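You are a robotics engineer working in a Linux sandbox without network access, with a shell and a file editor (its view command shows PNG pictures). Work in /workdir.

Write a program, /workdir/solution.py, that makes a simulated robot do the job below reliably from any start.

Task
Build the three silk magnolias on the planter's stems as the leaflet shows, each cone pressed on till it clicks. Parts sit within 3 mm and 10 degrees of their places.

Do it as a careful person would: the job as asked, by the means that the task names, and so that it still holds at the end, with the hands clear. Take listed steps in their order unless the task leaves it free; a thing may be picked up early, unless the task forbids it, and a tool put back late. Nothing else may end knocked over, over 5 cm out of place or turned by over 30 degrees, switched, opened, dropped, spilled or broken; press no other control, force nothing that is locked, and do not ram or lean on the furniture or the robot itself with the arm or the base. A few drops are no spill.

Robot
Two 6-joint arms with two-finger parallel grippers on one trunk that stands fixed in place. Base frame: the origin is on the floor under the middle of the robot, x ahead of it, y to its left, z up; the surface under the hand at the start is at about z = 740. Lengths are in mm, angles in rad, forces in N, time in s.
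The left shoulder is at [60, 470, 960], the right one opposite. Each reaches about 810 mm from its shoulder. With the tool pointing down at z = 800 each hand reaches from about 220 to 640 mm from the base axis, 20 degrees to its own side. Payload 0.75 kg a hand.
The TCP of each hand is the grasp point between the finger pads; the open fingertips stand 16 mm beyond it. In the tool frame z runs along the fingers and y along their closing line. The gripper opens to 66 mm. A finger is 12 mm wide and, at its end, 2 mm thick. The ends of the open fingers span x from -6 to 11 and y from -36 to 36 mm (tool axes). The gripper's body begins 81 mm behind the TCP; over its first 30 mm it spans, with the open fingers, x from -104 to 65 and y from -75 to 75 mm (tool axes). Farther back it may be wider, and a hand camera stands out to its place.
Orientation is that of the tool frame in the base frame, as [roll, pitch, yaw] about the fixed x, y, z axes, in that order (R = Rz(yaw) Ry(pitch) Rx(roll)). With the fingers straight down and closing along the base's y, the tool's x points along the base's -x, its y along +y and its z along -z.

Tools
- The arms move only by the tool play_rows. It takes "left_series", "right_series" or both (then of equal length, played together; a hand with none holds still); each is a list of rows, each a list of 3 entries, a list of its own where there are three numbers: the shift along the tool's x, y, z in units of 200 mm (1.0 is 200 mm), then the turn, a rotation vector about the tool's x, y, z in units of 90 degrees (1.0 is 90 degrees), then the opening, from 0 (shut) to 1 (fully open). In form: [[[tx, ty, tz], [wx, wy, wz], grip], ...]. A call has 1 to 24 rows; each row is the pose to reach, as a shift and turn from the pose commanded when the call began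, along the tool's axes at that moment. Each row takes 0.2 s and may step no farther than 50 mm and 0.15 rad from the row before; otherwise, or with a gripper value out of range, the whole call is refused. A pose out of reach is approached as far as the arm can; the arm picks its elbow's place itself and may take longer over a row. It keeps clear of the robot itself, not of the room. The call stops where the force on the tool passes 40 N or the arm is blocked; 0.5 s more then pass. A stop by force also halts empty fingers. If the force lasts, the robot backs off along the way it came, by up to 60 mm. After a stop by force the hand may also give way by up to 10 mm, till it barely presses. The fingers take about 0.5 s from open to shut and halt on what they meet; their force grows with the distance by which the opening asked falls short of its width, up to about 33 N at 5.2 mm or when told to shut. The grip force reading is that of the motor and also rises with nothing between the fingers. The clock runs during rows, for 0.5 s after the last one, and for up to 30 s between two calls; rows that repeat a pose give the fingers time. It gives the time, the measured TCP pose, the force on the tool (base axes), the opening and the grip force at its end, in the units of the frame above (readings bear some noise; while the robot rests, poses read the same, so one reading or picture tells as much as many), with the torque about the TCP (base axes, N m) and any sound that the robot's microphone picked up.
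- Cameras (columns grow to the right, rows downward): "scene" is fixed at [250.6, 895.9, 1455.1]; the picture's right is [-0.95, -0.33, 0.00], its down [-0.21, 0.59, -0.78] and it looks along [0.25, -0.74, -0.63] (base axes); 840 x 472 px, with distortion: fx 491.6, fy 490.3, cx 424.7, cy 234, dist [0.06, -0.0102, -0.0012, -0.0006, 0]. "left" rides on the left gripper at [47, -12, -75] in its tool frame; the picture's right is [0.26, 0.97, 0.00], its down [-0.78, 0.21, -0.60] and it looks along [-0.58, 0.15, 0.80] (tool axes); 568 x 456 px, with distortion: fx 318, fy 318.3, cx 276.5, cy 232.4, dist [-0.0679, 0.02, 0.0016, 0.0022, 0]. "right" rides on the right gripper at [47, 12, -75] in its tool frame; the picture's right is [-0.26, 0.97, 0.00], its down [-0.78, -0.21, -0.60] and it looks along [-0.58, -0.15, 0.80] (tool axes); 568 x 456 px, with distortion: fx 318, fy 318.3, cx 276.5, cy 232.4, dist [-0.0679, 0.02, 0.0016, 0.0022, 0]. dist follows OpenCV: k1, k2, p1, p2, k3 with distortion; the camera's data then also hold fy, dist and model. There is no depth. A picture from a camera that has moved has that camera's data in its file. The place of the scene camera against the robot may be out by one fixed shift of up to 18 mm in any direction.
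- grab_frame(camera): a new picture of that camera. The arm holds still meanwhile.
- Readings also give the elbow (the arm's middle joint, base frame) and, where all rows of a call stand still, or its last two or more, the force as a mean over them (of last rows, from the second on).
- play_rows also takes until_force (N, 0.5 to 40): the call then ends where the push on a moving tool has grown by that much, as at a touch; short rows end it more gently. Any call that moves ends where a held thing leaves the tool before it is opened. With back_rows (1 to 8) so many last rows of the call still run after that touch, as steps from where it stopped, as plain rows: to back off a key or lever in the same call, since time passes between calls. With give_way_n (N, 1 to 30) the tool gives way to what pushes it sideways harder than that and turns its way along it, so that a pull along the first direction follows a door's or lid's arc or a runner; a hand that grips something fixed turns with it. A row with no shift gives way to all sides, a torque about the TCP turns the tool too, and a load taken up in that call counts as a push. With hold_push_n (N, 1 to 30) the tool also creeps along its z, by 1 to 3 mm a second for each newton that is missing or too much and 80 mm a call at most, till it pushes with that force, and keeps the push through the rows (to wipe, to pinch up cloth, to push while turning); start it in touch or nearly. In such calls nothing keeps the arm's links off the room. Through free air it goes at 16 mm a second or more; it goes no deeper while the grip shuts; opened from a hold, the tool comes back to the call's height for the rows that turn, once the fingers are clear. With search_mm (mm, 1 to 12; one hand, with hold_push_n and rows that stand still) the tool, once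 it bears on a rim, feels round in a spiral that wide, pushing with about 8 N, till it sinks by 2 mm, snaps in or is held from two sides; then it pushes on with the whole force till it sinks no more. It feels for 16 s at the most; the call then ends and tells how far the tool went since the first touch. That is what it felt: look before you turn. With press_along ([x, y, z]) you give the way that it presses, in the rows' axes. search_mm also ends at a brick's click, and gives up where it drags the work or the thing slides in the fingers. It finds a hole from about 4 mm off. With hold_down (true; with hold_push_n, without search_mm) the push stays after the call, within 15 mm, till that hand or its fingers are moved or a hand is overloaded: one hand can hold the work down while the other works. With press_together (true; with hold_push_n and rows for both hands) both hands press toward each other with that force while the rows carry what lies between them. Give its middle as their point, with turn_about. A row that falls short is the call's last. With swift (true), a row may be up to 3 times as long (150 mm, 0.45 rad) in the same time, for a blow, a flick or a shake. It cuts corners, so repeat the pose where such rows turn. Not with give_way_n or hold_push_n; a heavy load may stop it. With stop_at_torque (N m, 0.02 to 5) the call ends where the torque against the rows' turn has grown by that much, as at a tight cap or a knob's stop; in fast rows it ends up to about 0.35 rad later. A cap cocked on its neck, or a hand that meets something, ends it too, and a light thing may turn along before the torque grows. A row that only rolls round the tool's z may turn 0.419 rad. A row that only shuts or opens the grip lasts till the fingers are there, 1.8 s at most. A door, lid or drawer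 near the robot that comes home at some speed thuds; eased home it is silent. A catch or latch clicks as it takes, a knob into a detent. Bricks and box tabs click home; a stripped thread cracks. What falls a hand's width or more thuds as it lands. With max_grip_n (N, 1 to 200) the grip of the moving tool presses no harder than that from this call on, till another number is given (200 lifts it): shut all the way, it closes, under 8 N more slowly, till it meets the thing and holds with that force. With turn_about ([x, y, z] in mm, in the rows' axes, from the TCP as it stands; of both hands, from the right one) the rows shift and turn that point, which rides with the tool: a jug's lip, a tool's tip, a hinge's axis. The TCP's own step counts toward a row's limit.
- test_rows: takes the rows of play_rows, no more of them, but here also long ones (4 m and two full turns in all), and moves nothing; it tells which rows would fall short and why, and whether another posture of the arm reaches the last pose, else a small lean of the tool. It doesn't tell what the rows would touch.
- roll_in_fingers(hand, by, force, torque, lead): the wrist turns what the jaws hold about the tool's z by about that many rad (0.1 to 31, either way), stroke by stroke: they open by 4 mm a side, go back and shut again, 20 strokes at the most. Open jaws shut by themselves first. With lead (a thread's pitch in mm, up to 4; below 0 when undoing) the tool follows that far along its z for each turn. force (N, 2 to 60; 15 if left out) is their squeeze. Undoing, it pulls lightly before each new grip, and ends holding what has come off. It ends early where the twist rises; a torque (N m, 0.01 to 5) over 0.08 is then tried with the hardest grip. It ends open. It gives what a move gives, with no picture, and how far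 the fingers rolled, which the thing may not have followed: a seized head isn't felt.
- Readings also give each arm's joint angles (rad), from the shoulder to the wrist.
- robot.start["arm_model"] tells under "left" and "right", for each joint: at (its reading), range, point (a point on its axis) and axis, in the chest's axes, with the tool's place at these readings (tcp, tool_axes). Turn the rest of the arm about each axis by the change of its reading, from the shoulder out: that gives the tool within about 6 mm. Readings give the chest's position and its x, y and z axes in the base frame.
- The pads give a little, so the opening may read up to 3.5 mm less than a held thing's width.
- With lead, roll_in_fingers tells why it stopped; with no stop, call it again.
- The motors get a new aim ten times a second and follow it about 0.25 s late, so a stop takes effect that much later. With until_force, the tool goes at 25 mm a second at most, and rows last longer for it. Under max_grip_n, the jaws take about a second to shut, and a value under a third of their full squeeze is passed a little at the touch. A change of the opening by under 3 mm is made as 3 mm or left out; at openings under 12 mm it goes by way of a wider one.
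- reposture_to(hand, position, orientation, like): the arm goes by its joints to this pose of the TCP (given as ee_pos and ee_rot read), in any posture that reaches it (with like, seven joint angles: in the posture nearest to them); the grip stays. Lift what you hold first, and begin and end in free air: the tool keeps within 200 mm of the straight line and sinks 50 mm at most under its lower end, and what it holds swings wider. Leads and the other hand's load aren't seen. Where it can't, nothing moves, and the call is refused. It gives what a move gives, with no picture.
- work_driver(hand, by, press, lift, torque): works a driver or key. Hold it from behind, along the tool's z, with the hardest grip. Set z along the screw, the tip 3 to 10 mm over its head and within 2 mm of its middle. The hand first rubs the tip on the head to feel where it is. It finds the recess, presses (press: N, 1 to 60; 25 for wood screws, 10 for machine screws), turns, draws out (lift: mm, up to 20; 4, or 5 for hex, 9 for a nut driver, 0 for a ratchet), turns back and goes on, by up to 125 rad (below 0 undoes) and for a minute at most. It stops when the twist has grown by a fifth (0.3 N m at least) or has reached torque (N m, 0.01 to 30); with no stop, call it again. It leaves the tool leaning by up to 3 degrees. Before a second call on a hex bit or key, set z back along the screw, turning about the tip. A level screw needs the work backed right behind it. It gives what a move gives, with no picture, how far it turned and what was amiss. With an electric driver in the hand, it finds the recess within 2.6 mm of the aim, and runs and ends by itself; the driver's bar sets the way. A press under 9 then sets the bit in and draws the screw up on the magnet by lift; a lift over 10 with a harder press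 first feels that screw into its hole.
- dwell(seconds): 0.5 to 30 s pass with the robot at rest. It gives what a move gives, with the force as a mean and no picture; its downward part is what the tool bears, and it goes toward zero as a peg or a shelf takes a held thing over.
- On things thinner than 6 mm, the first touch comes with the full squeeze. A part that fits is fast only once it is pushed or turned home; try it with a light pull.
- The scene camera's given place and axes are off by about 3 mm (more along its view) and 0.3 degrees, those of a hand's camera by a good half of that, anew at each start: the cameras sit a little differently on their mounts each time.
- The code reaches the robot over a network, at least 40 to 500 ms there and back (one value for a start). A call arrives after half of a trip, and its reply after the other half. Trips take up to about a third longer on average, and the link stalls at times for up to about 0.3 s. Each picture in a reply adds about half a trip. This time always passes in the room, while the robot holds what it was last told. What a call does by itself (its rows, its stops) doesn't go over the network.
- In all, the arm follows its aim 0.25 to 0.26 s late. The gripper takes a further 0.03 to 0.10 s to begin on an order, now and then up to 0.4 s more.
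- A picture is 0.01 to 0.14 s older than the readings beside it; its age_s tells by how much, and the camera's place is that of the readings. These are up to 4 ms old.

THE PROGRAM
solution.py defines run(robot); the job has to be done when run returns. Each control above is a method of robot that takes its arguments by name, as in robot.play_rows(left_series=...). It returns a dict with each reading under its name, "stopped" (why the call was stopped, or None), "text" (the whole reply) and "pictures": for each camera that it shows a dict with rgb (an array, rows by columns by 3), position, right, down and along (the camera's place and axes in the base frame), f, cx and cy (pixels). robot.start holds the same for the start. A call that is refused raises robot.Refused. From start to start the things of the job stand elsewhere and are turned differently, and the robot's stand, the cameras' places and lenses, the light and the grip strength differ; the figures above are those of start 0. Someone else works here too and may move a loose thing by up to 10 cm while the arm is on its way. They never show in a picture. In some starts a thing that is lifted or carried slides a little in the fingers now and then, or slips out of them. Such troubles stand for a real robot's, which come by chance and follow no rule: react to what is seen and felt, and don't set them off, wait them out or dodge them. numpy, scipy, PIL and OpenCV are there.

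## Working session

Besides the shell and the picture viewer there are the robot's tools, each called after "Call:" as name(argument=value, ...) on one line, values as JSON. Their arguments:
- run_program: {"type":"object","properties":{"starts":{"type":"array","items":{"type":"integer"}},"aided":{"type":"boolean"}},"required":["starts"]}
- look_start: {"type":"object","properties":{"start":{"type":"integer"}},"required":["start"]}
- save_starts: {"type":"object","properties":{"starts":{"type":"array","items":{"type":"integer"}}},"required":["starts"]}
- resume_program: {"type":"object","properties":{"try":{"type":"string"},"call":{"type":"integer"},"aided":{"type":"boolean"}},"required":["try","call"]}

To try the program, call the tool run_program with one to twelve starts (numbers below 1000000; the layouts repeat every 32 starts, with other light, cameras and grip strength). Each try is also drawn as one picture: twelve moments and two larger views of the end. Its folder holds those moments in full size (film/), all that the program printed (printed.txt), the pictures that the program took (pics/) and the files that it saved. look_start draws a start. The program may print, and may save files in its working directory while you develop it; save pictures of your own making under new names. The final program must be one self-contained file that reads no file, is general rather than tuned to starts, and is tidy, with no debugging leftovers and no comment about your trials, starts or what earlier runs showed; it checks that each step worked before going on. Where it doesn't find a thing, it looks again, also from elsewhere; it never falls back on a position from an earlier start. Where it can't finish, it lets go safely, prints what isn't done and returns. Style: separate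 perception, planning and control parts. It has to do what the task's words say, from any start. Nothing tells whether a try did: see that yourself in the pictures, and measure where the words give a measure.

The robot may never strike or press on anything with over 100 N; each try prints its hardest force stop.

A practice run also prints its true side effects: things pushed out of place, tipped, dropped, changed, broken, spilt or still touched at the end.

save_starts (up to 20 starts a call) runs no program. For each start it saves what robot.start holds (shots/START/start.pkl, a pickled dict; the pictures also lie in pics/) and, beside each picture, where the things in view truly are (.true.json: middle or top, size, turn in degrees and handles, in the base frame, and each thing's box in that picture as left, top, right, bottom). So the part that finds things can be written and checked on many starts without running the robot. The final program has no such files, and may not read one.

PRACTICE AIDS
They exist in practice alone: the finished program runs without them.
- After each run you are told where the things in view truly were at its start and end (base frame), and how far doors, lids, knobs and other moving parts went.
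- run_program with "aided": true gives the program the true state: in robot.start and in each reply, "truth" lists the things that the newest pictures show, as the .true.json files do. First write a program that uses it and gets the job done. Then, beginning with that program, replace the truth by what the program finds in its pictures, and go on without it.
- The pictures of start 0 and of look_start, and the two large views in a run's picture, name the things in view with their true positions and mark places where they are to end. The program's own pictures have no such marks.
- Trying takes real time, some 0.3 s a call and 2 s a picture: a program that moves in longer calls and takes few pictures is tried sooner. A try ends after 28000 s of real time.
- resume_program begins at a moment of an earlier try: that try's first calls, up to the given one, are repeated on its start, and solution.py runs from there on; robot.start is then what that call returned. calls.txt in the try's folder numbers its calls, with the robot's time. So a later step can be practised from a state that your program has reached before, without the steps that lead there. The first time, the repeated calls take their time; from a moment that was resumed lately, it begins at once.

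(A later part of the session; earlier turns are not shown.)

```bash
cd /workdir && cat src/40_scene.py src/50_plan.py
```

```text
# =============================================================================
# Perception: the whole scene
# =============================================================================

class Ground:
    """Where the table is bare, and how high whatever else there is may stand."""

    STEP = 5.0
    CLUTTER = 25.0      # the height granted to unknown things
    SLOPE = 2.5         # of the leaflet, which leans back from its lower edge

    def __init__(self):
        self.grid = level_grid(WORK_LOW, WORK_HIGH, self.STEP, TABLE)
        self.wood = np.zeros(self.grid.shape[:2], bool)
        self.known = self.wood.copy()
        self._derive()

    def add_views(self, views):
        for view in views:
            wood = is_wood(view.tints(self.grid)) & (view.facing(self.grid)[1] > 0.45)
            self.wood |= ndimage.binary_opening(wood, np.ones((4, 4)))
        self._derive()

    def add_blocks(self, blocks):
        """Notes that the table is hidden by known things only round these blocks."""
        self.known |= (block_distances(self.grid, blocks) < 15).any(-1)
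        self._derive()

    def _derive(self):
        foreign = ndimage.binary_opening(np.pad(~(self.wood | self.known), 3, "edge"), np.ones((3, 3)))
        foreign = foreign[3:-3, 3:-3]
        self.level = ~foreign & ndimage.binary_fill_holes(ndimage.binary_closing(self.wood, np.ones((3, 3))))
        flanked = (self.wood.cumsum(1) > 0) & (self.wood[:, ::-1].cumsum(1)[:, ::-1] > 0)
        behind = foreign & (flanked | ~self.wood.any(1, keepdims=True)) & (self.grid[..., 0] > 640)
        behind[-1] = True
        labels, _ = ndimage.label(ndimage.binary_opening(np.pad(behind, 6, "edge"), np.ones((7, 7)))[6:-6, 6:-6])
        leaflet = np.isin(labels, labels[-1][labels[-1] > 0])
        rise = self.SLOPE * self.STEP * np.cumsum(leaflet, axis=0)
        self.height = TABLE + ndimage.maximum_filter(np.maximum(self.CLUTTER * foreign, rise), 3)

    def cells(self, points):
        index = np.round((points[..., :2] - WORK_LOW) / self.STEP).astype(int)
        return tuple(np.moveaxis(np.clip(index, 0, np.array(self.wood.shape) - 1), -1, 0))


def block_distances(points, blocks):
    """Level distances from points to upright blocks with round corners, each given as
    (x, y, yaw, half length, half width, corner radius, top)."""
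    x, y, yaw, length, width, radius, _ = np.array(blocks, np.float32).T
    dx, dy = (points[..., k, None].astype(np.float32) - at for k, at in enumerate((x, y)))
    along = abs(dx * np.cos(yaw) + dy * np.sin(yaw)) - length
    across = abs(dy * np.cos(yaw) - dx * np.sin(yaw)) - width
    return np.hypot(np.maximum(along, 0), np.maximum(across, 0)) - radius


def part_block(part):
    top = part.origin[2] + part.kind.height if part.axes[2, 2] > 0.7 and part.kind is not CONE else part.middle[2] + 12
    radius = {LEAF: 16.5, CONE: 8.0}.get(part.kind, part.kind.radius)
    return (*part.middle[:2], part.yaw, part.kind.radius - radius, 0.0, radius, top)


def planter_blocks(planter, without_stem=None):
    x, y, yaw = planter.pose
    blocks = [(x, y, yaw, *planter.BOX[:2], 0.0, TABLE + planter.BOX[2])]
    for stem in STEMS:
        if stem:
            blocks.append((*(planter.collar(stem) - 22 * stem * heading(yaw))[:2], yaw, 22.0, 0.0, 4.0, TABLE + 95))
        if stem != without_stem:
            blocks.append((*planter.tip(stem)[:2], 0.0, 0.0, 0.0, 8.0, planter.tip(stem)[2]))
            blocks.extend(part_block(part) for part in planter.stacks[stem])
    return blocks


class Scene:
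    """Where everything is, as far as the pictures have shown."""

    def __init__(self):
        self.loose = []         # the parts that lie about
        self.planter = None
        self.ground = Ground()

    def blocks(self, without_part=None, without_stem=None):
        return ([part_block(part) for part in self.loose if part is not without_part]
                + (planter_blocks(self.planter, without_stem) if self.planter else []))


# =============================================================================
# Planning: room for the arm
# =============================================================================

# Balls that cover the hand, as (x, y, z, radius) in tool axes; a finger's y counts from its inner face.
FINGER_BALLS = np.array([[-3.5, 1, 14, 3.5], [3.5, 1, 14, 3.5], [-2, 4, 4, 6], [4, 4, 4, 6], [0, 7, -10, 9],
                         [7, 7, -10, 9], [4, 12, -28, 14], [14, 12, -28, 14], [8, 18, -50, 20],
                         [22, 18, -50, 20], [10, 22, -70, 24]])
BODY_BALLS = np.array([[50, 14, -84, 29], [0, 52, -102, 30], [0, 20, -102, 30], [-45, 5, -105, 28],
                       [-82, 3, -102, 27], [-98, 15, -87, 12], [-98, 15, -117, 12], [-75, 15, -87, 12],
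                       [0, 8, -145, 45], [0, 3, -200, 44]])
FOREARM_RADIUS = 38.0


class Room:
    """Tells how far the arm stays from everything."""

    def __init__(self, scene, without_part=None, without_stem=None):
        self.blocks = np.array(scene.blocks(without_part, without_stem) or [[0.0] * 7])
        self.ground = scene.ground

    def clearance(self, chain, q, opening, load=None):
        """The least gap for each posture in q (n, 6); `load` adds balls in tool axes."""
        half = np.concatenate([FINGER_BALLS + [0, opening / 2, 0, 0], BODY_BALLS])
        balls = np.concatenate([half, half * [1, -1, 1, 1]] + ([] if load is None else [load]))
        elbow, wrist, position, axes = chain.links(q)
        forearm = wrist[:, None] + (elbow - wrist)[:, None] * np.linspace(0.15, 0.75, 5)[:, None]
        centres = np.concatenate([position[:, None] + balls[:, :3] @ np.swapaxes(axes, 1, 2), forearm], 1)
        radii = np.r_[balls[:, 3], [FOREARM_RADIUS] * 5]
        over_ground = centres[..., 2] - self.ground.height[self.ground.cells(centres)] - radii
        fingertips = np.r_[balls[:, 2] > 0, [False] * 5]
        gaps = (over_ground + 20 * fingertips).min(1)
        for block in self.blocks:
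            near = centres[..., 2] - radii < block[6] + 30
            if near.any():
                beside = block_distances(centres[near], [block])[:, 0]
                above = centres[near][:, 2] - block[6]
                distances = np.full(near.shape, 99.0)
                distances[near] = np.hypot(np.maximum(beside, 0), np.maximum(above, 0))
                gaps = np.minimum(gaps, np.where(near, distances - radii, 30).min(1))
        return gaps


def find_route(chain, room, start, goal, opening, load=None):
    """Postures that lead from start to goal, straight in joint space, well clear of everything."""
    def detours(q):
        position, axes = chain.forward(q)
        back = unit((chain.shoulder - position) * [1, 1, 0])
        options = np.array([chain.inverse(position + back * retreat + UP * max(height - position[2], 0), axes)
                            for retreat in (0, 60, 160) for height in (0, 900, 1010, 1050)])
        return np.unique(options[joint_margin(options) > -0.03], axis=0)

    def travel(a, b):
        return abs((b - a) * [600, 600, 400, 150, 200, 120]).max(-1)

    def leg(a, b):
        steps = np.linspace(a, b, int(travel(a, b) / 14) + 2)
        return room.clearance(chain, steps, opening, load), np.linspace(0, travel(a, b), len(steps))

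    def end_leg(end, via):
        """Near its ends a route may be as tight as the end itself."""
        gaps, run = leg(end, via)
        return (gaps - np.minimum(gaps[0] - 2 + 0.1 * run, wanted)).min()

    for wanted in (22.0, 10.0, 3.0):
        outs, ins = ([via for via in [end, *detours(end)] if end_leg(end, via) >= 0] for end in (start, goal))
        pairs = sorted(((a, b) for a in outs for b in ins),
                       key=lambda ab: travel(start, ab[0]) + travel(*ab) + travel(ab[1], goal))
        for a, b in pairs:
            gaps, run = leg(a, b)
            needed = np.minimum(np.minimum(gaps[0] + 0.1 * run, gaps[-1] + 0.1 * run[::-1]) - 2, wanted)
            if (gaps >= needed).all():
                route = [start, a, b, goal]
                return [q for last, q in zip(route, route[1:]) if travel(last, q) > 1] or [goal]
    return None


# =============================================================================
# Planning: how to take a part and bring it to its stem
# =============================================================================

AZIMUTHS = deg(np.arange(0, 360, 5.0))
TILTS = deg(np.arange(-50, 46, 5.0))
PAD = np.array([0.0, 0.0, 10.0])        # the point between the pads that is set on a part's axis
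HOVER = 55.0                            # of the hand over a part on the table
PIN_HOVER = 18.0                        # of a held part over a pin's tip
SLACK = 8.0                             # the fingers' opening beyond a part's width


def grasp_pose(part, azimuth, tilt):
    """The tool pose(s) for taking a part, with the hand's azimuth counted from the part's yaw."""
    axes = hand_axes(part.yaw + azimuth, tilt)
    rise = part.kind.tips + 6 * (abs(np.sin(tilt)) + np.cos(tilt))
    floor = part.middle[2] - (8 if part.kind is CONE else part.kind.hub / 2)
    point = np.array([*part.middle[:2], floor]) + UP * np.asarray(rise)[..., None]
    return point - axes @ PAD, axes


def opening_for(kind, azimuth):
    return kind.width + SLACK + (10 * abs(np.sin(azimuth)) if kind is CONE else 0)


@dataclass
class Hold:
    """How a part sits in the hand: its origin and axes in the tool's axes."""
    part: Part
    origin: np.ndarray
    axes: np.ndarray

    @classmethod
    def of(cls, part, position, axes):
        inward = np.swapaxes(axes, -1, -2)
        return cls(part, turn(inward, part.origin - position), inward @ part.axes)

    def hand_pose(self, origin, axes):
        """The tool pose that gives the part this pose."""
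        tool = axes @ np.swapaxes(self.axes, -1, -2)
        return origin - turn(tool, self.origin), tool

    def part_at(self, position, axes):
        return Part(self.part.kind, self.part.pink, position + axes @ self.origin, axes @ self.axes)

    def balls(self):
        kind = self.part.kind
        rim = circle(2 if kind is LEAF else 10) * max(kind.radius - 14, 0) + UP * (kind.brim or kind.hub / 2)
        points = np.concatenate([rim, rim * [0.5, 0.5, 0.6]])
        return np.c_[self.origin + points @ self.axes.T, np.full(len(points), 16.0)]


@dataclass
class Move:
    """One arm takes a part and brings it to a stem, or to a spot on the table."""
    side: str
    azimuth: float          # of the hand as it takes the part, counted from the part's yaw
    tilt: float
    goal: Part              # the part as it is to end
    stem: int = None
    cost: float = 0.0


def stem_axes(kind, azimuth):
    """A part's axes on a stem, for a hand of this azimuth that took it along its yaw."""
    return rot_z(azimuth + np.pi) if kind is CONE else rot_z(azimuth)


def cheapest(costs):
    return np.unravel_index(np.argmin(costs), costs.shape)


class Planner:
    """Searches hand poses on a grid of arms, tilts and azimuths."""

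    RELAY_COST = 4.0

    def __init__(self, scene, chains):
        self.scene, self.chains = scene, chains

    def pose_costs(self, room, opening, positions, axes, rises):
        """The cost (side, ...) of hand poses that must be good at each of the rises."""
        costs = np.full((len(SIDES),) + positions.shape[:-1], np.inf)
        for side, out in zip(SIDES, costs):
            chain = self.chains[side]
            q = np.array([chain.inverse(positions + UP * rise, axes) for rise in rises])
            margin = joint_margin(q).min(0)
            usable = (margin > 0) & (np.ptp(q, axis=0).max(-1) < 1.0)
            if usable.any():
                gap = np.min([room.clearance(chain, level[usable], opening) for level in q], axis=0)
                out[usable] = np.where(gap > 0, 4 * np.exp(-np.maximum(gap, 0) / 5) + 0.4 * abs(q[0][usable][:, 3])
                                       + 1.5 * np.exp(-margin[usable] / 0.08), np.inf)
        return costs

    def table_costs(self, part, room):
        """The cost (side, tilt, azimuth from the part's yaw) of taking or leaving a lying part."""
        positions, axes = grasp_pose(part, *np.meshgrid(AZIMUTHS, TILTS))
        costs = self.pose_costs(room, opening_for(part.kind, 1.0), positions, axes, (0.0, HOVER))
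        return costs + (TILTS[:, None] / deg(40)) ** 4

    def stem_costs(self, part, stem):
        """The cost (side, tilt on the table, azimuth from the planter's yaw) of threading a part.

        The camera is to be on top there, looking down the part's hole."""
        planter = self.scene.planter
        azimuths, tilts = np.meshgrid(AZIMUTHS, TILTS)
        hold = Hold.of(part, *grasp_pose(part, 0 * azimuths, tilts))
        positions, axes = hold.hand_pose(planter.seat(stem), stem_axes(part.kind, planter.pose[2] + azimuths))
        lift = planter.tip(stem)[2] - planter.seat(stem)[2] + PIN_HOVER
        costs = self.pose_costs(Room(self.scene, part, stem), opening_for(part.kind, 0.0), positions, axes, (0.0, lift))
        if part.kind is CONE:
            return costs + np.where(tilts < deg(-32), ((tilts + deg(46)) / deg(8)) ** 2, np.inf)
        return costs + np.where(tilts > deg(12), ((tilts - deg(28)) / deg(14)) ** 2, np.inf)

    def _last_leg(self, kind, stem_costs):
        """The cost (side, tilt, azimuth from the part's yaw) of going on to the stem from each grasp,
        and the index of the hand's azimuth at the stem."""
        count = len(AZIMUTHS)
        shifts = np.arange(count)[:, None] + np.arange(0, count, count // (kind.lobes or count))
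        options = stem_costs[..., shifts % count]
        if kind is CONE:
            options[:, :, 1:] = np.inf
        return options.min(-1), (shifts % count)[np.arange(count), options.argmin(-1)]

    def direct(self, part, stem):
        """The move that brings a part to a stem in one go, or None."""
        onward, arrival = self._last_leg(part.kind, self.stem_costs(part, stem))
        costs = self.table_costs(part, Room(self.scene, part)) + onward
        best = side, tilt, azimuth = cheapest(costs)
        if np.isinf(costs[best]):
            return None
        planter = self.scene.planter
        axes = stem_axes(part.kind, planter.pose[2] + AZIMUTHS[arrival[best]] - AZIMUTHS[azimuth])
        goal = Part(part.kind, part.pink, planter.seat(stem), axes)
        return Move(SIDES[side], AZIMUTHS[azimuth], TILTS[tilt], goal, stem, costs[best])

    def free_spots(self, part, shunned=()):
        """Places on the bare table, and for each the yaws at which the part has room to lie there."""
        ground, kind = self.scene.ground, part.kind
        spots = level_grid((290, -340), (640, 470), 15.0, TABLE).reshape(-1, 3)
        radius = 16.5 if kind is LEAF else kind.radius
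        discs = spots[:, None, None] + heading(AZIMUTHS[::3, None]) * np.linspace(-1, 1, 5)[:, None] * (kind.radius - radius)
        gaps = block_distances(discs, [*self.scene.blocks(part), *shunned]).min(-1)
        inland = ndimage.distance_transform_edt(ground.level)[ground.cells(discs)] * ground.STEP
        gaps = np.minimum(gaps, inland - 10).min(-1).repeat(3, axis=1) - radius
        usable = gaps.max(1) > 10
        return spots[usable], gaps[usable]

    def relay(self, part, stem=None, shunned=()):
        """The move that lays a part where it is out of the way and, if a stem is given,
        from where it can be brought to that stem; or None."""
        room, count = Room(self.scene, part), len(AZIMUTHS)
        taking = self.table_costs(part, room)
        if part.kind is CONE:
            taking += 6 * np.sin(AZIMUTHS) ** 2 + 6 * np.sin(2 * AZIMUTHS) ** 2
        onward = np.zeros_like(taking) if stem is None else self._last_leg(part.kind, self.stem_costs(part, stem))[0]
        spots, gaps = self.free_spots(part, shunned)
        if np.isinf(taking.min()) or np.isinf(onward.min()) or not len(spots):
            return None

        def strain(costs):
            reach = np.array([np.linalg.norm((spots - SHOULDER[side])[:, :2], axis=1) for side in SIDES])
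            return (costs.min((1, 2))[:, None] + (np.maximum(reach - 560, 0) / 80) ** 2).min(0)

        guess = (strain(taking) + strain(onward) + 4 * np.exp(-gaps.max(1) / 25)
                 + np.linalg.norm(spots - part.middle, axis=1) / 500)
        turned = (np.arange(count)[:, None] + np.arange(count)) % count
        best = None
        for attempt in range(40):
            k = np.argmin(guess)
            if np.isinf(guess[k]) or (best and attempt >= 8):
                break
            guess[np.linalg.norm(spots - spots[k], axis=1) < 25] = np.inf
            there = self.table_costs(Part.lying(part.kind, part.pink, spots[k], 0.0), room)[..., turned]
            first, second = there + taking[:, :, None], there + onward[:, :, None]
            costs = (first.min((0, 1, 3)) + second.min((0, 1, 3)) + self.RELAY_COST
                     + np.where(gaps[k] > 10, 4 * np.exp(-gaps[k] / 15), np.inf))
            yaw = np.argmin(costs)
            if costs[yaw] < (best.cost if best else np.inf):
                side, tilt, azimuth = cheapest(first[:, :, yaw])
                goal = Part.lying(part.kind, part.pink, spots[k], AZIMUTHS[yaw])
                best = Move(SIDES[side], AZIMUTHS[azimuth], TILTS[tilt], goal, None, costs[yaw])
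        return best

    def move_for(self, part, stem):
        """The next move on a part's way to a stem, or None."""
        direct = self.direct(part, stem)
        if direct and direct.cost < 7:
            return direct
        moves = [move for move in (direct, self.relay(part, stem)) if move]
        return min(moves, key=lambda move: move.cost + (move.stem is None), default=None)
```

```bash
cd /workdir && cat src/60_arm.py draft.py build.py
```

```text
# =============================================================================
# Control: the arms
# =============================================================================

FULL_OPENING = 66.0


class Trouble(Exception):
    """A step did not go as planned; the caller may look again and retry."""


class JointLag:
    """Learns how far each soft joint trails its command: a sag under load plus friction."""

    SAG = np.array([0.0, -2.9, -3.0, -3.0, -3.0, 0.0]) * 1e-3       # rad per N m
    FRICTION = np.array([2.2, 6.5, 5.5, 3.2, 5.0, 3.0]) * 1e-3      # rad, without load
    FRICTION_GROWTH = np.array([0.0, 0.16, 0.22, 0.0, 0.0, 0.0])    # per N m

    def __init__(self):
        prior = np.array([1 / 1.0e-3, 1 / 2.5e-3]) ** 2
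        self.normal = np.tile(np.diag(prior), (6, 1, 1))
        self.moment = prior * np.stack([self.SAG, self.FRICTION], -1)

    def _terms(self, load, direction):
        return np.stack([load, direction * (1 + self.FRICTION_GROWTH * abs(load))], -1)

    def predict(self, load, direction):
        factors = np.linalg.solve(self.normal, self.moment[..., None])[..., 0]
        return (self._terms(load, direction) * factors).sum(-1)

    def learn(self, load, direction, lag, moved):
        terms = self._terms(load, direction)
        miss = lag - self.predict(load, direction)
        weight = moved / (2e-3 ** 2 + miss ** 2)
        self.normal += weight[:, None, None] * terms[:, :, None] * terms[:, None, :]
        self.moment += (weight * lag)[:, None] * terms


class Arm:
    """One arm, driven in true joint angles: readings plus the calibrated offsets."""

    def __init__(self, robot, side, mount):
        self.robot, self.side, self.mount = robot, side, mount
        self.chain = mount.nominal
        self.lag = JointLag()
        self.direction = np.ones(6)
        self.opening = FULL_OPENING
        self._read(robot.start)
        self.command = self.reading.copy()

    @property
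    def q(self):
        return self.reading + self.mount.offsets

    @property
    def pose(self):
        return self.mount.chain.forward(self.q)

    def _read(self, reply):
        self.reading = self.chain.inverse(*read_pose(reply, self.side))
        self.width = reply[self.side + "_grip_width"]
        self.reply = reply

    def anchor(self, lift=15.0):
        """Sets the commanded pose outright, a little above where the hand is."""
        position, axes = self.chain.forward(self.reading)
        position = position + lift * UP
        self._read(self.robot.reposture_to(
            hand=self.side, position=position.tolist(),
            orientation=Rotation.from_matrix(axes).as_euler("xyz").tolist()))
        self.command = self.chain.inverse(position, axes)

    def play(self, commands, openings, **options):
        """Sends joint commands as rows of tool poses; raises Trouble if the arm is stopped."""
        commands, openings = self._subdivide(commands, openings, 3 if options.get("swift") else 1)
        heard = ""
        for first in range(0, len(commands), 24):
            origin, frame = self.chain.forward(self.command)
            batch = commands[first:first + 24]
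            positions, axes = self.chain.forward(batch)
            rows = zip(((positions - origin) @ frame / 200).tolist(),
                       (log_rot(frame.T @ axes) / (np.pi / 2)).tolist(),
                       (openings[first:first + 24] / FULL_OPENING).tolist())
            reply = self.robot.play_rows(**{self.side + "_series": [list(r) for r in rows]},
                                         **options)
            self._read(reply)
            self.command, self.opening = batch[-1], openings[first:first + 24][-1]
            heard += reply["text"]
            if reply["stopped"] or "out of reach" in reply["text"]:
                self.command = self.reading.copy()
                raise Trouble(f"the {self.side} arm was stopped: {reply['stopped'] or 'out of reach'}")
        return heard

    def _subdivide(self, commands, openings, stretch):
        out, widths, last = [], [], self.command
        for command, opening in zip(commands, np.broadcast_to(openings, len(commands))):
            count = 1
            while True:
                steps = np.linspace(last, command, count + 1)
                positions, axes = self.chain.forward(steps)
                shift = np.linalg.norm(np.diff(positions, axis=0), axis=1).max()
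                swing = np.linalg.norm(log_rot(np.swapaxes(axes[:-1], 1, 2) @ axes[1:]), axis=1).max()
                if shift < 49 * stretch and swing < 0.147 * stretch:
                    break
                count += 1
            out.extend(steps[1:])
            widths.extend([opening] * count)
            last = command
        return np.array(out), np.array(widths)

    def follow(self, path, opening=None, rest=1, free=True, **options):
        """Moves through true joint postures, one a row, leading each joint by its lag.

        Joints that need not move keep their command, so that their friction holds them."""
        opening = self.opening if opening is None else opening
        began = self.q
        turning_point, command, commands = began.copy(), self.command.copy(), []
        for q in path:
            moving = abs(q - turning_point) > 5e-4
            self.direction = np.where(moving, np.sign(q - turning_point), self.direction)
            turning_point = np.where(moving, q, turning_point)
            lead = self.lag.predict(self.chain.gravity_load(q), self.direction)
            command = np.where(moving, q - self.mount.offsets + lead, command)
            commands.append(command)
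        self.play(commands + [command] * rest, opening, **options)
        if free and rest:
            run = (self.q - began) * self.direction
            self.lag.learn(self.chain.gravity_load(self.q), self.direction,
                           self.command - self.reading, run > 0.01)

    def glide(self, postures, step=40.0, swing=0.13, **options):
        """Moves straight in joint space through the postures, easing off at the end."""
        path, last = [], self.q
        for q in postures:
            positions, axes = self.chain.forward(np.linspace(last, q, 9))
            length = np.linalg.norm(np.diff(positions, axis=0), axis=1).max() * 8
            angle = np.linalg.norm(log_rot(np.swapaxes(axes[:-1], 1, 2) @ axes[1:]), axis=1).max() * 8
            count = int(np.ceil(max(length / step, angle / swing, 1)))
            path.extend(np.linspace(last, q, count + 1)[1:])
            last = q
        before = path[-2] if len(path) > 1 else self.q
        path[-1:] = [before + share * (last - before) for share in (0.65, 0.92, 1.0)]
        self.follow(path, **options)

    def grip(self, opening, rest=0):
        self.play([self.command] * (1 + rest), opening)


    def look(self):
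        picture = self.robot.grab_frame(camera=self.side)["pictures"][self.side]
        self.mount.compare(picture, *read_pose(self.reply, self.side))
        view = View(picture, self.mount, self.width)
        self.reading = view.reading
        return view

    def posture(self, position, axes):
        q = self.mount.chain.inverse(position, axes)
        if joint_margin(q) < -0.05:
            raise Trouble(f"out of the {self.side} arm's reach")
        return q

    def travel(self, room, goal, load=None, opening=None):
        """Goes to a posture by a route that is clear of everything."""
        opening = self.opening if opening is None else opening
        route = find_route(self.mount.chain, room, self.q, goal, max(opening, self.width), load)
        if route is None:
            raise Trouble(f"no clear route for the {self.side} arm")
        if load is None:
            self.glide(route, step=60.0, swing=0.3, swift=True, opening=opening)
        else:
            self.glide(route, step=40.0, swing=0.2, swift=True)

    def slide(self, position, axes, step=12.0, **options):
        """Moves the hand along a straight line."""
        start, start_axes = self.pose
        count = int(np.linalg.norm(position - start) / step) + 1
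        shares = np.r_[np.arange(1, count) / count, 1 - 0.3 / count, 1.0][:, None]
        twist = log_rot(axes @ start_axes.T)
        path = self.mount.chain.inverse(start + shares * (position - start), rot_vec(shares * twist) @ start_axes)
        if joint_margin(path).min() < -0.06 or abs(np.diff(path, axis=0, prepend=[self.q])).max() > 0.5:
            raise Trouble(f"out of the {self.side} arm's reach")
        self.follow(path, **options)

    def trim(self, point, target, across=0.4, height=1.2, tries=5):
        """Brings a point (in tool axes) onto a target by small steps; returns what is left.

        The wrist joints do the level part, as they step finest; the shoulder sets the height."""
        for attempt in range(tries + 1):
            position, axes = self.pose
            miss = target - position - axes @ point
            if attempt == tries or (np.linalg.norm(miss[:2]) < across and abs(miss[2]) < height):
                return miss
            slopes = self.mount.chain.jacobian(self.q, position + axes @ point)
            step = np.zeros(6)
            step[3:5] = np.linalg.solve(slopes[:2, 3:5].T @ slopes[:2, 3:5] + 100 * np.eye(2), slopes[:2, 3:5].T @ miss[:2])
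            if abs(miss[2] - slopes[2] @ step) > height:
                joints = [1, 3, 4]
                step[joints] = np.linalg.solve(slopes[:, joints].T @ slopes[:, joints] + 100 * np.eye(3), slopes[:, joints].T @ miss)
            self.follow([self.q + step * 0.9], free=False)
def held_outlines(part):
    """The edges of a part that show while it is between the fingers."""
    if part.kind is CONE:
        return [Outline(part.origin + CONE_BODY @ part.axes.T, greenness)]

    def rim(radius, height):
        return part.origin + lathe([(radius, height)], 32) @ part.axes.T

    def through(height):
        def shown(view, points):
            eye, points = ((p - part.origin) @ part.axes for p in (view.camera.origin, points))
            crossing = eye + (points - eye) * (height - eye[2]) / (points[:, 2:] - eye[2])
            return np.hypot(crossing[:, 0], crossing[:, 1]) < HOLE_RADIUS
        return shown

    top, bottom = part.kind.hub, 1.0
    return [Outline(rim(9.05 if part.kind is STAMEN else 7.05, top)),
            Outline(rim(HOLE_RADIUS, top), None, through(bottom)),
            Outline(rim(HOLE_RADIUS, bottom), None, through(top))]

def fit_hold(view, hold):
    def moved(values):
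        swing = rot_y(values[3])
        return Hold(hold.part, PAD + values[:3] + swing @ (hold.origin - PAD), swing @ hold.axes)
    def model(values): return held_outlines(moved(values).part_at(*view.hand))
    F=fit_outlines([view],model,[0,0,0,0],[1.5,.7,1.5,.05],(5,3,2,2),2.,3.)
    return moved(F.values),F

def find_pin_tip(view, expected):
    grid = level_grid(expected[:2] - 6, expected[:2] + 6, 0.2, expected[2])
    light = np.nan_to_num(view.tints(grid)[0], nan=3.0)
    radius = np.hypot(*np.mgrid[-14:15, -14:15]) * 0.2
    spot, halo = radius < 1.4, (radius > 2.1) & (radius < 2.8)
    depth = cv2.filter2D(light, -1, halo / halo.sum() - spot / spot.sum())
    depth[np.linalg.norm(grid - expected, axis=2) > 3.2] = 0
    print('   depth %.2f'%depth.max(),end='')
    return grid.reshape(-1, 3)[np.argmax(depth)] if depth.max() > 0.25 else None

def lobe_edges(view, part):
    kind = part.kind
    radii = np.linspace(16, kind.radius + 2, 24)[:, None, None]
    tints = view.tints(part.origin + (radii * circle(360) + UP * kind.brim * (radii / kind.radius) ** 2) @ part.axes.T)
    edges = np.tanh(np.linalg.norm(np.roll(tints, 1, 2) - np.roll(tints, -1, 2), axis=0) / 0.15)
    seen = ndimage.minimum_filter(np.isfinite(edges), (3, 15), mode=("nearest", "wrap"))
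    edges = np.nan_to_num(edges)
    return seen * (edges - ndimage.uniform_filter1d(edges, 15, mode="wrap"))

def turn_between(a,b):
    match = np.fft.irfft(np.fft.rfft(b) * np.conj(np.fft.rfft(a))).sum(0)/np.sqrt((a**2).sum()*(b**2).sum())
    steps=np.arange(-50,51); k=np.argmax(match[steps]); m=match[steps].copy(); m[max(k-5,0):k+6]=0
    return steps[k],match[steps][k],m.max()
import sys,glob
# usage: build.py [dev main files...]  -> solution.py
src=''.join(open(f).read() for f in sorted(glob.glob('/workdir/src/*.py')))
for f in sys.argv[1:]: src+='\n'+open(f).read()
open('/workdir/solution.py','w').write(src.rstrip()+'\n'); compile(src,'solution.py','exec')
```

```bash
cd /workdir && cat exp/rec.py exp/common.py exp/e9.py exp/e10.py dev.py off.py plan_all.py draw.py
```

```text
import pickle as _pickle
np.set_printoptions(precision=2,suppress=True,linewidth=200)
class Rec:
    """dev only: logs every call"""
    def __init__(s,robot): s._r=robot; s.start=robot.start; s.Refused=robot.Refused; s.log=[('start',{},robot.start)]
    def __getattr__(s,name):
        f=getattr(s._r,name)
        def g(**k):
            d=f(**k); s.log.append((name,k,d)); return d
        return g
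    def dump(s): _pickle.dump(s.log,open('log.pkl','wb'))
def run(robot):
    r=Rec(robot)
    try: main(r)
    finally: r.dump()
SURVEY=((370,15,1020,-30,40),(560,55,1020,-45,40),(470,35,1020,-60,30),(540,15,1020,-75,30),(500,25,1050,-90,30),(530,35,1020,-135,0),(550,30,1050,165,-20),(510,20,1020,105,20),(590,45,1020,45,30))
def post(side,r,a,z,rel,t):
    s=1 if side=='right' else -1
    p=SHOULDER[side]+r*heading(deg(s*a)); p[2]=z
    return Chain(SHOULDER[side]).inverse(p,hand_axes(deg(s*(a+rel)),deg(t)))
def park(A,S): A.travel(Room(S),post(A.side,300,5,1070,-120,-25),opening=66)
def setup(robot):
    arms={s:Arm(robot,s,Mount(s,robot.start)) for s in SIDES}; V=[]
    for s in SIDES:
        arms[s].anchor(); arms[s].glide([post(s,300,5,1070,-120,-25)],step=110,swing=0.35,swift=True)
    for s in SIDES:
        A=arms[s]
        for x in SURVEY: A.glide([post(s,*x)],step=70,swing=0.3,swift=True); V.append(A.look())
        A.glide([post(s,400,25,1080,-120,-25),post(s,300,5,1070,-120,-25)],step=110,swing=0.35,swift=True)
        balance_colours(A.mount,V[-9:])
    H=[h for v in V for h in find_holes(v)]
    for gate,tol in ((45,12),(35,6),(25,3),(12,1.5),(8,0.7),(6,0.4)):
        G=group_holes(H,gate); r=adjust([arms[s].mount for s in SIDES],G,tol)
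        for v in V: v.locate()
    S=Scene()
    for g in G:
        if len(g)<2: continue
        p=Part.lying(g[0].kind,g[0].pink,np.mean([h.place for h in g],0),0)
        if p.kind.lobes: p.axes=rot_z(find_turn([h.view for h in g],p)[0])
        S.loose.append(p)
    sp=[(v,p) for v in V for p in find_green_spots(v)]; lab=fclusterdata([p for v,p in sp],8,'distance')
    for l in np.unique(lab):
        g=[x for x,k in zip(sp,lab) if k==l]
        if len(g)>1:
            c=fit_cone([v for v,p in g],np.mean([p for v,p in g],0))
            if c: S.loose.append(c)
    S.planter=Planter(seek_planter(V)); S.planter.pose=S.planter.fit(V,(10,6,4,3,2)).values
    S.ground.add_views(V); S.ground.add_blocks(S.blocks())
    print('parts',len(S.loose),'resid',np.percentile(r,[50,90]))
    return arms,S,Planner(S,{s:arms[s].mount.chain for s in SIDES})
NOTE=[]
def note(robot,*a): NOTE.append((len(robot.log)-1,)+a); open('notes.txt','a').write(' '.join(map(str,NOTE[-1]))+'\n')
def pick(robot,A,S,p,m):
    pos,ax=grasp_pose(p,m.azimuth,m.tilt)
    A.travel(Room(S),A.posture(pos+HOVER*UP,ax),opening=50 if p.kind is not CONE else 40); v=A.look(); old=p.middle
    if p.kind is CONE:
        c=fit_cone([v],p.middle)
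        if c: p.origin,p.axes=c.origin,c.axes
        else: note(robot,'cone not seen')
    else:
        c=fit_hole(v,p.origin+UP*p.kind.hub)
        if c is not None: p.origin=c-UP*p.kind.hub
        else: note(robot,'hole not seen')
    note(robot,'hover',p,m.side,np.degrees([m.azimuth,m.tilt]),p.middle-old)
    pos,ax=grasp_pose(p,m.azimuth,m.tilt)
    A.slide(pos+UP*14,ax,opening=opening_for(p.kind,m.azimuth)); e0=A.pose[0]-pos-UP*14; A.look(); note(robot,'low',e0)
    A.slide(pos,ax,step=5); e1=A.pose[0]-pos; e2=A.trim(PAD,pos+ax@PAD,1.0,1.0,3); A.look(); note(robot,'at',e1,-e2)
    A.grip(0); w=A.width; h=Hold.of(p,*A.pose); A.look(); note(robot,'shut',w,A.pose[0]-pos); h=Hold.of(p,*A.pose)
    A.slide(pos+HOVER*UP,ax); S.loose.remove(p); v=A.look(); 
    if p.kind is not CONE:
        q=h.part_at(*v.hand); c=fit_hole(v,q.origin+q.axes[:,2]*p.kind.hub,q.axes)
        if c is not None:
            d=c-q.origin-q.axes[:,2]*p.kind.hub; h.origin=h.origin+d@v.hand[1]; note(robot,'lifted',A.width,d,np.degrees(find_turn([v],h.part_at(*v.hand))[0]) if p.kind.lobes else '')
        else: note(robot,'lifted, no hole',A.width)
    else: note(robot,'lifted',A.width)
    return h
def do(robot,arms,S,P,p,stem):
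    for k in range(3):
        m=P.move_for(p,stem)
        if m is None: note(robot,'no plan',p); return
        A=arms[m.side]; O=arms[SIDES[1-SIDES.index(m.side)]]
        if O.pose[0][0]>380 or abs(O.pose[0][1])<400: park(O,S)
        if m.stem is None:
            h=pick(robot,A,S,p,m); pos,ax=h.hand_pose(m.goal.origin,m.goal.axes)
            A.travel(Room(S),A.posture(pos+HOVER*UP,ax),h.balls()); A.slide(pos+UP*10,ax); A.slide(pos+UP*.5,ax,step=4); A.grip(opening_for(p.kind,m.azimuth)); q=h.part_at(*A.pose)
            A.slide(pos+HOVER*UP,ax); p=Part.lying(p.kind,p.pink,q.middle,q.yaw); S.loose.append(p); A.look(); note(robot,'laid',q.origin-m.goal.origin); continue
        pl=S.planter; h0=Hold.of(p,*grasp_pose(p,m.azimuth,m.tilt)); tip=pl.tip(stem)
        pos,ax=h0.hand_pose(tip+UP*PIN_HOVER,m.goal.axes)
        A.travel(Room(S),A.posture(pos,ax),opening=40); v=A.look(); F=pl.fit_pin([v],stem); note(robot,'pin',stem,F.values,F.share,F.tried); tip=tip+[*F.values,0]
        h=pick(robot,A,S,p,m); pos,ax=h.hand_pose(tip+UP*PIN_HOVER,m.goal.axes)
        A.travel(Room(S),A.posture(pos,ax),h.balls()); v=A.look()
        d=''
        if p.kind is not CONE:
            q=h.part_at(*v.hand); c=fit_hole(v,q.origin+q.axes[:,2]*p.kind.hub,q.axes); d=None if c is None else c-q.origin-q.axes[:,2]*p.kind.hub
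        note(robot,'over pin',A.width,d)
        pos,ax=h.hand_pose(tip+UP*3,m.goal.axes); A.slide(pos,ax,step=5); e0=h.part_at(*A.pose).origin-tip; n=len(robot.log); e=A.trim(h.origin,tip+UP*3,0.3,1.2,6); A.look(); note(robot,'trimmed',e0,-e,len(robot.log)-n-1,h.part_at(*A.pose).origin-tip)
        seat=np.r_[tip[:2],pl.seat(stem)[2]]
        for k in range(2):
            J=A.mount.chain.jacobian(A.q,h.part_at(*A.pose).origin); dq=np.zeros(6); dq[1]=-4/J[2,1]
            A.follow([A.q+dq/2,A.q+dq],free=False); note(robot,'sink',h.part_at(*A.pose).origin-tip,A.reply[A.side+'_wrist_force'])
        A.look()
        if p.kind is CONE:
            for k in range(8):
                J=A.mount.chain.jacobian(A.q,h.part_at(*A.pose).origin); dq=np.array([4,2.9,3,10,10,10])*1e-6*(J.T@[0,0,-4.])
                t=A.play([A.command+dq]*2,0); note(robot,'press',h.part_at(*A.pose).origin-seat,A.reply[A.side+'_wrist_force'],[l for l in t.split('\n') if 'sound' in l.lower() or 'click' in l.lower()])
                if 'click' in t: break
            A.look(); A.follow([A.q+[0,-.001,-.001,0,0,0]],free=False)
        else:
            if tip[2]-seat[2]>30:
                A.slide(*h.hand_pose(tip-UP*20,m.goal.axes),step=5); A.look(); note(robot,'threaded',h.part_at(*A.pose).origin-tip)
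            A.slide(*h.hand_pose(seat+UP*1,m.goal.axes),step=6); A.look(); note(robot,'seated',h.part_at(*A.pose).origin-seat)
        A.grip(opening_for(p.kind,0)); A.look(); note(robot,'open')
        pos,ax=h.hand_pose(tip+UP*PIN_HOVER,m.goal.axes); A.slide(pos,ax); A.grip(50); v=A.look()
        pl.stacks[stem].append(m.goal); note(robot,'done',np.degrees(find_turn([v],m.goal)[0]) if p.kind.lobes else ''); return
def main(robot):
    arms,S,P=setup(robot)
    stem=min((-1,1),key=lambda st:P.stem_costs([p for p in S.loose if p.kind is LEAF][0],st).min(axis=(1,2)).clip(0,9).sum())
    for kind in LAYERS:
        ps=[p for p in S.loose if p.kind is kind and not p.pink]
        p=min(ps,key=lambda p:(lambda m:m.cost if m else 20)(P.direct(p,stem)))
        try: do(robot,arms,S,P,p,stem)
        except Trouble as e:
            print('trouble',e); note(robot,'trouble',e); break
    _pickle.dump((NOTE,{s:arms[s].mount.errors for s in SIDES},S.planter.pose),open('note.pkl','wb'))
def main(robot):
    arms,S,P=setup(robot); pl=S.planter
    az,ti=np.meshgrid(AZIMUTHS,TILTS); ax=hand_axes(az,ti); pt=pl.tip(0)-UP*12
    c=P.pose_costs(Room(S,None,0),16,pt-ax@PAD,ax,(0,35))+((ti-deg(25))/deg(15))**2
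    c=np.maximum(c,np.maximum(np.roll(c,4,2),np.roll(c,-4,2)))
    b=cheapest(c); A=arms[SIDES[b[0]]]; ax=ax[b[1:]]; print(A.side,np.degrees([az[b[1:]],ti[b[1:]]]),c[b])
    def rep(tag):
        T=[t for t in A.reply.get('truth',[]) if t['name']=='stem planter']
        print(tag,A.pose[0]+A.pose[1]@PAD-pt,A.width,A.reply[A.side+'_wrist_force'],A.reply.get('heard'),[(t['centre'],t['yaw'],t['tilt']) for t in T])
    A.travel(Room(S),A.posture(pt-ax@PAD+UP*35,ax),opening=30); A.look(); rep('hover')
    A.slide(pt-ax@PAD,ax,step=6,opening=16); A.trim(PAD,pt,.7,2,3); A.look(); rep('at')
    A.grip(0,rest=2); A.look(); rep('shut')
    for dz in (4,8,12,16,20):
        A.slide(pt-ax@PAD+UP*dz,ax,step=3,free=False); A.look(); rep('up%d'%dz)
    R=rot_z(deg(15)); d=np.array([-12,0,0.])
    A.slide(pt+d-R@ax@PAD+UP*20,R@ax,step=2,free=False); A.look(); rep('moved')
    for dz in (12,8,4,0):
        A.slide(pt+d-R@ax@PAD+UP*dz,R@ax,step=3,free=False); A.look(); rep('down%d'%dz)
    A.grip(16); rep('open'); A.slide(pt+d-R@ax@PAD+UP*35,R@ax); A.look(); rep('away')
    A.slide(pt+d-R@ax@PAD,R@ax,step=6); A.grip(0,rest=2)
    A.slide(pt+d-R@ax@PAD+UP*20,R@ax,step=3,free=False)
    best=None
    for a in np.arange(0,360,15):
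        for yw in (-20,0,20):
            e=70*heading(deg(a)); q=Planter(pl.pose+[*e[:2],deg(yw)]); g=block_distances(np.array([p.middle for p in S.loose]),planter_blocks(q)[:1])[:,0]-[p.kind.radius for p in S.loose]
            if e[0]<20 and joint_margin(A.mount.chain.inverse(pt+e-rot_z(deg(yw))@ax@PAD,rot_z(deg(yw))@ax))>0 and (best is None or g.min()>best[0]): best=g.min(),e,yw
    print(best); _,d,yw=best; R=rot_z(deg(yw))
    A.slide(pt+d-R@ax@PAD+UP*20,R@ax,step=4,free=False); A.look(); rep('far')
    A.slide(pt+d-R@ax@PAD,R@ax,step=3,free=False); rep('down'); A.grip(16); A.slide(pt+d-R@ax@PAD+UP*35,R@ax); A.look(); rep('away')
import glob,pickle,json,sys,time
exec(''.join(open(f).read() for f in sorted(glob.glob('/workdir/src/*.py'))))
np.set_printoptions(precision=2,suppress=True,linewidth=200)
def start(s): return pickle.load(open(f'/workdir/shots/{s%32}/start.pkl','rb'))
def truth(s):
    T={}
    for c in ('scene','left','right'):
        for t in json.load(open(f'/workdir/shots/{s%32}/pics/000_{c}.true.json'))['things']: T[(t['name'],tuple(t['centre']))]=t
    return list(T.values())
def save(name,rgb): cv2.imwrite('/workdir/v/'+name+'.png',np.ascontiguousarray(rgb[...,::-1] if rgb.ndim==3 else rgb))
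def tile(ims,cols):
    ims=[np.dstack([i]*3) if i.ndim==2 else i for i in ims]
    H=max(i.shape[0] for i in ims);W=max(i.shape[1] for i in ims)
    ims=[cv2.copyMakeBorder(i.astype(np.uint8),0,H-i.shape[0],0,W-i.shape[1],0) for i in ims]
    while len(ims)%cols: ims.append(np.zeros_like(ims[0]))
    return np.vstack([np.hstack(ims[i:i+cols]) for i in range(0,len(ims),cols)])
def load(run):
    L=pickle.load(open(glob.glob(f'/workdir/runs/{run}/log.pkl')[0],'rb')); M={s:Mount(s,L[0][2]) for s in SIDES}; V=[]
    for i,(n,k,d) in enumerate(L):
        if n in('play_rows','start','reposture_to','dwell'): last=d
        if n=='grab_frame' and k['camera']!='scene':
            s=k['camera']; M[s].compare(d['pictures'][s],*read_pose(last,s)); V.append(View(d['pictures'][s],M[s],last[s+'_grip_width'])); V[-1].last=last; V[-1].index=i; V[-1].truth=d.get('truth')
    for v in V: v.locate()
    for s in SIDES: balance_colours(M[s],[v for v in V if v.mount.side==s][:9])
    return L,M,V
def show_logs(x): return np.clip(np.exp(np.nan_to_num(x))-6,0,255).astype(np.uint8)
import os
def calibrated(run,redo=False):
    f=f'/workdir/cache/{run}.pkl'; os.makedirs('/workdir/cache',exist_ok=True)
    L,M,V=load(run)
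    if os.path.exists(f) and not redo:
        E,hs=pickle.load(open(f,'rb'))
        for s in SIDES: M[s].errors=E[s]
        for v in V: v.locate()
        K={k.name:k for k in (LEAF,WIDE,NARROW,STAMEN)}; H=[Hole(V[i],p,K[k],pk) for i,p,k,pk in hs]
        return L,M,V,group_holes(H,6)
    H=[h for v in V[:18] for h in find_holes(v)]
    for gate,tol in ((45,12),(35,6),(25,3),(12,1.5),(8,0.7),(6,0.4)):
        G=group_holes(H,gate); r=adjust([M[s] for s in SIDES],G,tol)
        for v in V: v.locate()
    print(run,'resid',np.percentile(r,[50,90,99]))
    pickle.dump(({s:M[s].errors for s in SIDES},[(V.index(h.view),h.pixel,h.kind.name,h.pink) for h in H]),open(f,'wb'))
    return L,M,V,G
def align(G,s):
    """rigid 2D transform truth->map"""
    T=[t for t in truth(s) if 'ring' in t['name'] or 'leaf ' in t['name']]
    P=np.array([np.mean([h.place[:2] for h in g],0) for g in G if len(g)>2]); TP=np.array([min(T,key=lambda t:np.linalg.norm(p-t['centre'][:2]))['centre'][:2] for p in P])
    ok=np.linalg.norm(P-TP,axis=1)<20; P,TP=P[ok],TP[ok]
    a,b=TP-TP.mean(0),P-P.mean(0); ang=np.arctan2((a[:,0]*b[:,1]-a[:,1]*b[:,0]).sum(),(a*b).sum()); R=rot_z(ang)[:2,:2]
    f=lambda p:(np.array(p)[...,:2]-TP.mean(0))@R.T+P.mean(0)
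    return f,ang,(f(TP)-P).std()
exec(open('dev.py').read())
KN={'leaf pair':LEAF,'wide petal ring':WIDE,'narrow petal ring':NARROW,'stamen ring':STAMEN,'flower cone':CONE}
class SceneView(View):
    def __init__(s,p):
        s.picture=p; s.camera=Camera(p); s.image=cv2.GaussianBlur(np.asarray(p['rgb'],np.float32),(0,0),.6)
        class m: cast=np.zeros(3)
        s.mount=m; balance_colours(m,[s])
def true_scene(s):
    S=Scene(); v=SceneView(start(s)['pictures']['scene'])
    for t in truth(s):
        if t['name']=='stem planter': S.planter=Planter(np.array([*t['centre'][:2],deg(t['yaw'])]))
        elif t['name'] in KN:
            k=KN[t['name']]; c=np.array(t['centre']); pink=False
            S.loose.append(Part.lying(k,pink,c,deg(t['yaw'])))
    for k in (WIDE,NARROW):
        ps=[p for p in S.loose if p.kind is k]
        sc=[max(is_pink(SceneView(pp).tints(p.middle+circle(30)*25+UP*5)).mean() if n=='scene' else is_pink(SceneView(pp).tints(p.middle+circle(30)*25+UP*5)).mean()*.9 for n,pp in start(s)['pictures'].items()) for p in ps]
        ps[int(np.argmax(sc))].pink=True
    g=S.ground; g.add_views([v]); X,Y=g.grid[...,0],g.grid[...,1]
    g.wood|=(X>270)&(X<660)&(Y>-300)&(Y<520)
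    for p in S.loose: g.wood|=(np.hypot(X-p.middle[0],Y-p.middle[1])<75)
    g.wood|=(X>660)&(abs(Y+290)<20)
    g.add_blocks(S.blocks()); return S
CH={s:Chain(SHOULDER[s]) for s in SIDES}
def scenes():
    SC=pickle.load(open('/workdir/scenes.pkl','rb')); K={k.name:k for k in LAYERS}
    for S in SC:
        S.planter.stacks={k:[] for k in STEMS}
        for p in S.loose: p.kind=K[p.kind.name]
    return SC
exec(open('off.py').read())
import warnings,itertools; warnings.simplefilter('ignore')
SC=scenes()
def fits(p,st): return p.kind not in (WIDE,NARROW) or p.pink==(st==0)
def routeok(S,p,m):
    ch=CH[m.side]; pos,ax=grasp_pose(p,m.azimuth,m.tilt); h=Hold.of(p,pos,ax); a=ch.inverse(pos+HOVER*UP,ax)
    pos2,ax2=h.hand_pose(m.goal.origin,m.goal.axes); lift=HOVER if m.stem is None else S.planter.tip(m.stem)[2]-m.goal.origin[2]+PIN_HOVER
    b=ch.inverse(pos2+lift*UP,ax2); assert joint_margin(b)>0
    return find_route(ch,Room(S,p),a,b,p.kind.width,h.balls()) is not None
for s in map(int,sys.argv[1:]):
    S=SC[s]; P=Planner(S,CH); o=[]; t=time.time()
    for kind in LAYERS:
        todo=[-1,1,0]
        while todo:
            parts=[p for p in S.loose if p.kind is kind]
            D={(p,st):(P.direct(p,st) if fits(p,st) else None) for p in parts for st in todo}
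            cost=lambda p,st: 1e3 if not fits(p,st) else min(D[p,st].cost,12) if D[p,st] else 12
            perm=min(itertools.permutations(parts,len(todo)),key=lambda ps:sum(cost(p,st) for p,st in zip(ps,todo)))
            p,st=perm[0],todo.pop(0); tag=kind.name[0]
            for k in range(3):
                m=P.move_for(p,st)
                if m is None: tag+='FAIL'; break
                if not routeok(S,p,m): tag+='NOROUTE'
                tag+='%s%d'%(m.side[0].upper(),round(np.degrees(m.tilt)))
                if m.stem is not None: tag+='(%.0f)'%m.cost; break
                p.origin,p.axes=m.goal.origin,m.goal.axes; tag+='>'
            S.loose.remove(p); S.planter.stacks[st].append(Part(kind,p.pink,S.planter.seat(st),rot_z(S.planter.pose[2]))); o.append(tag)
    print(s,' '.join(o),'%.0fs'%(time.time()-t),flush=True)
exec(open('off.py').read())
import warnings; warnings.simplefilter('ignore')
def draw(S,label='',col=None,sc=.42,extra=None):
    W,H=int(1140*sc),int(620*sc); a=np.full((H,W,3),255,np.uint8)
    px=lambda p:(int((620-p[1])*sc),int((850-p[0])*sc))
    g=S.ground; m=np.where(g.level,255,np.where(g.height>TABLE+30,120,215)).astype(np.uint8)[::-1,::-1]; a[:]=cv2.resize(m,(W,H),interpolation=cv2.INTER_NEAREST)[...,None]
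    def pl(P,c,t):
        q=[np.r_[P.pose[:2],0]+rot_z(P.pose[2])@[140*i,42.5*j,0] for i,j in((1,1),(1,-1),(-1,-1),(-1,1))]
        cv2.polylines(a,[np.array([px(p) for p in q])],True,c,t)
        for st in STEMS: cv2.circle(a,px(P.tip(st)),3,(col or {}).get(st,c),-1)
    pl(S.planter,(0,0,0),2)
    for P in extra or []: pl(P,(0,0,255),1)
    for p in S.loose:
        c=(col or {}).get(p,(0,150,0))
        if p.kind is LEAF: cv2.ellipse(a,px(p.middle),(int(16*sc),int(59*sc)),-np.degrees(p.yaw),0,360,c,2)
        elif p.kind is CONE: cv2.arrowedLine(a,px(p.origin),px(p.origin+p.axes[:,2]*30),c,2,tipLength=.5)
        else: cv2.circle(a,px(p.middle),int(p.kind.radius*sc),c,-1 if p.pink else 2)
    cv2.putText(a,label,(3,16),0,.55,(0,0,0),2); return a
```

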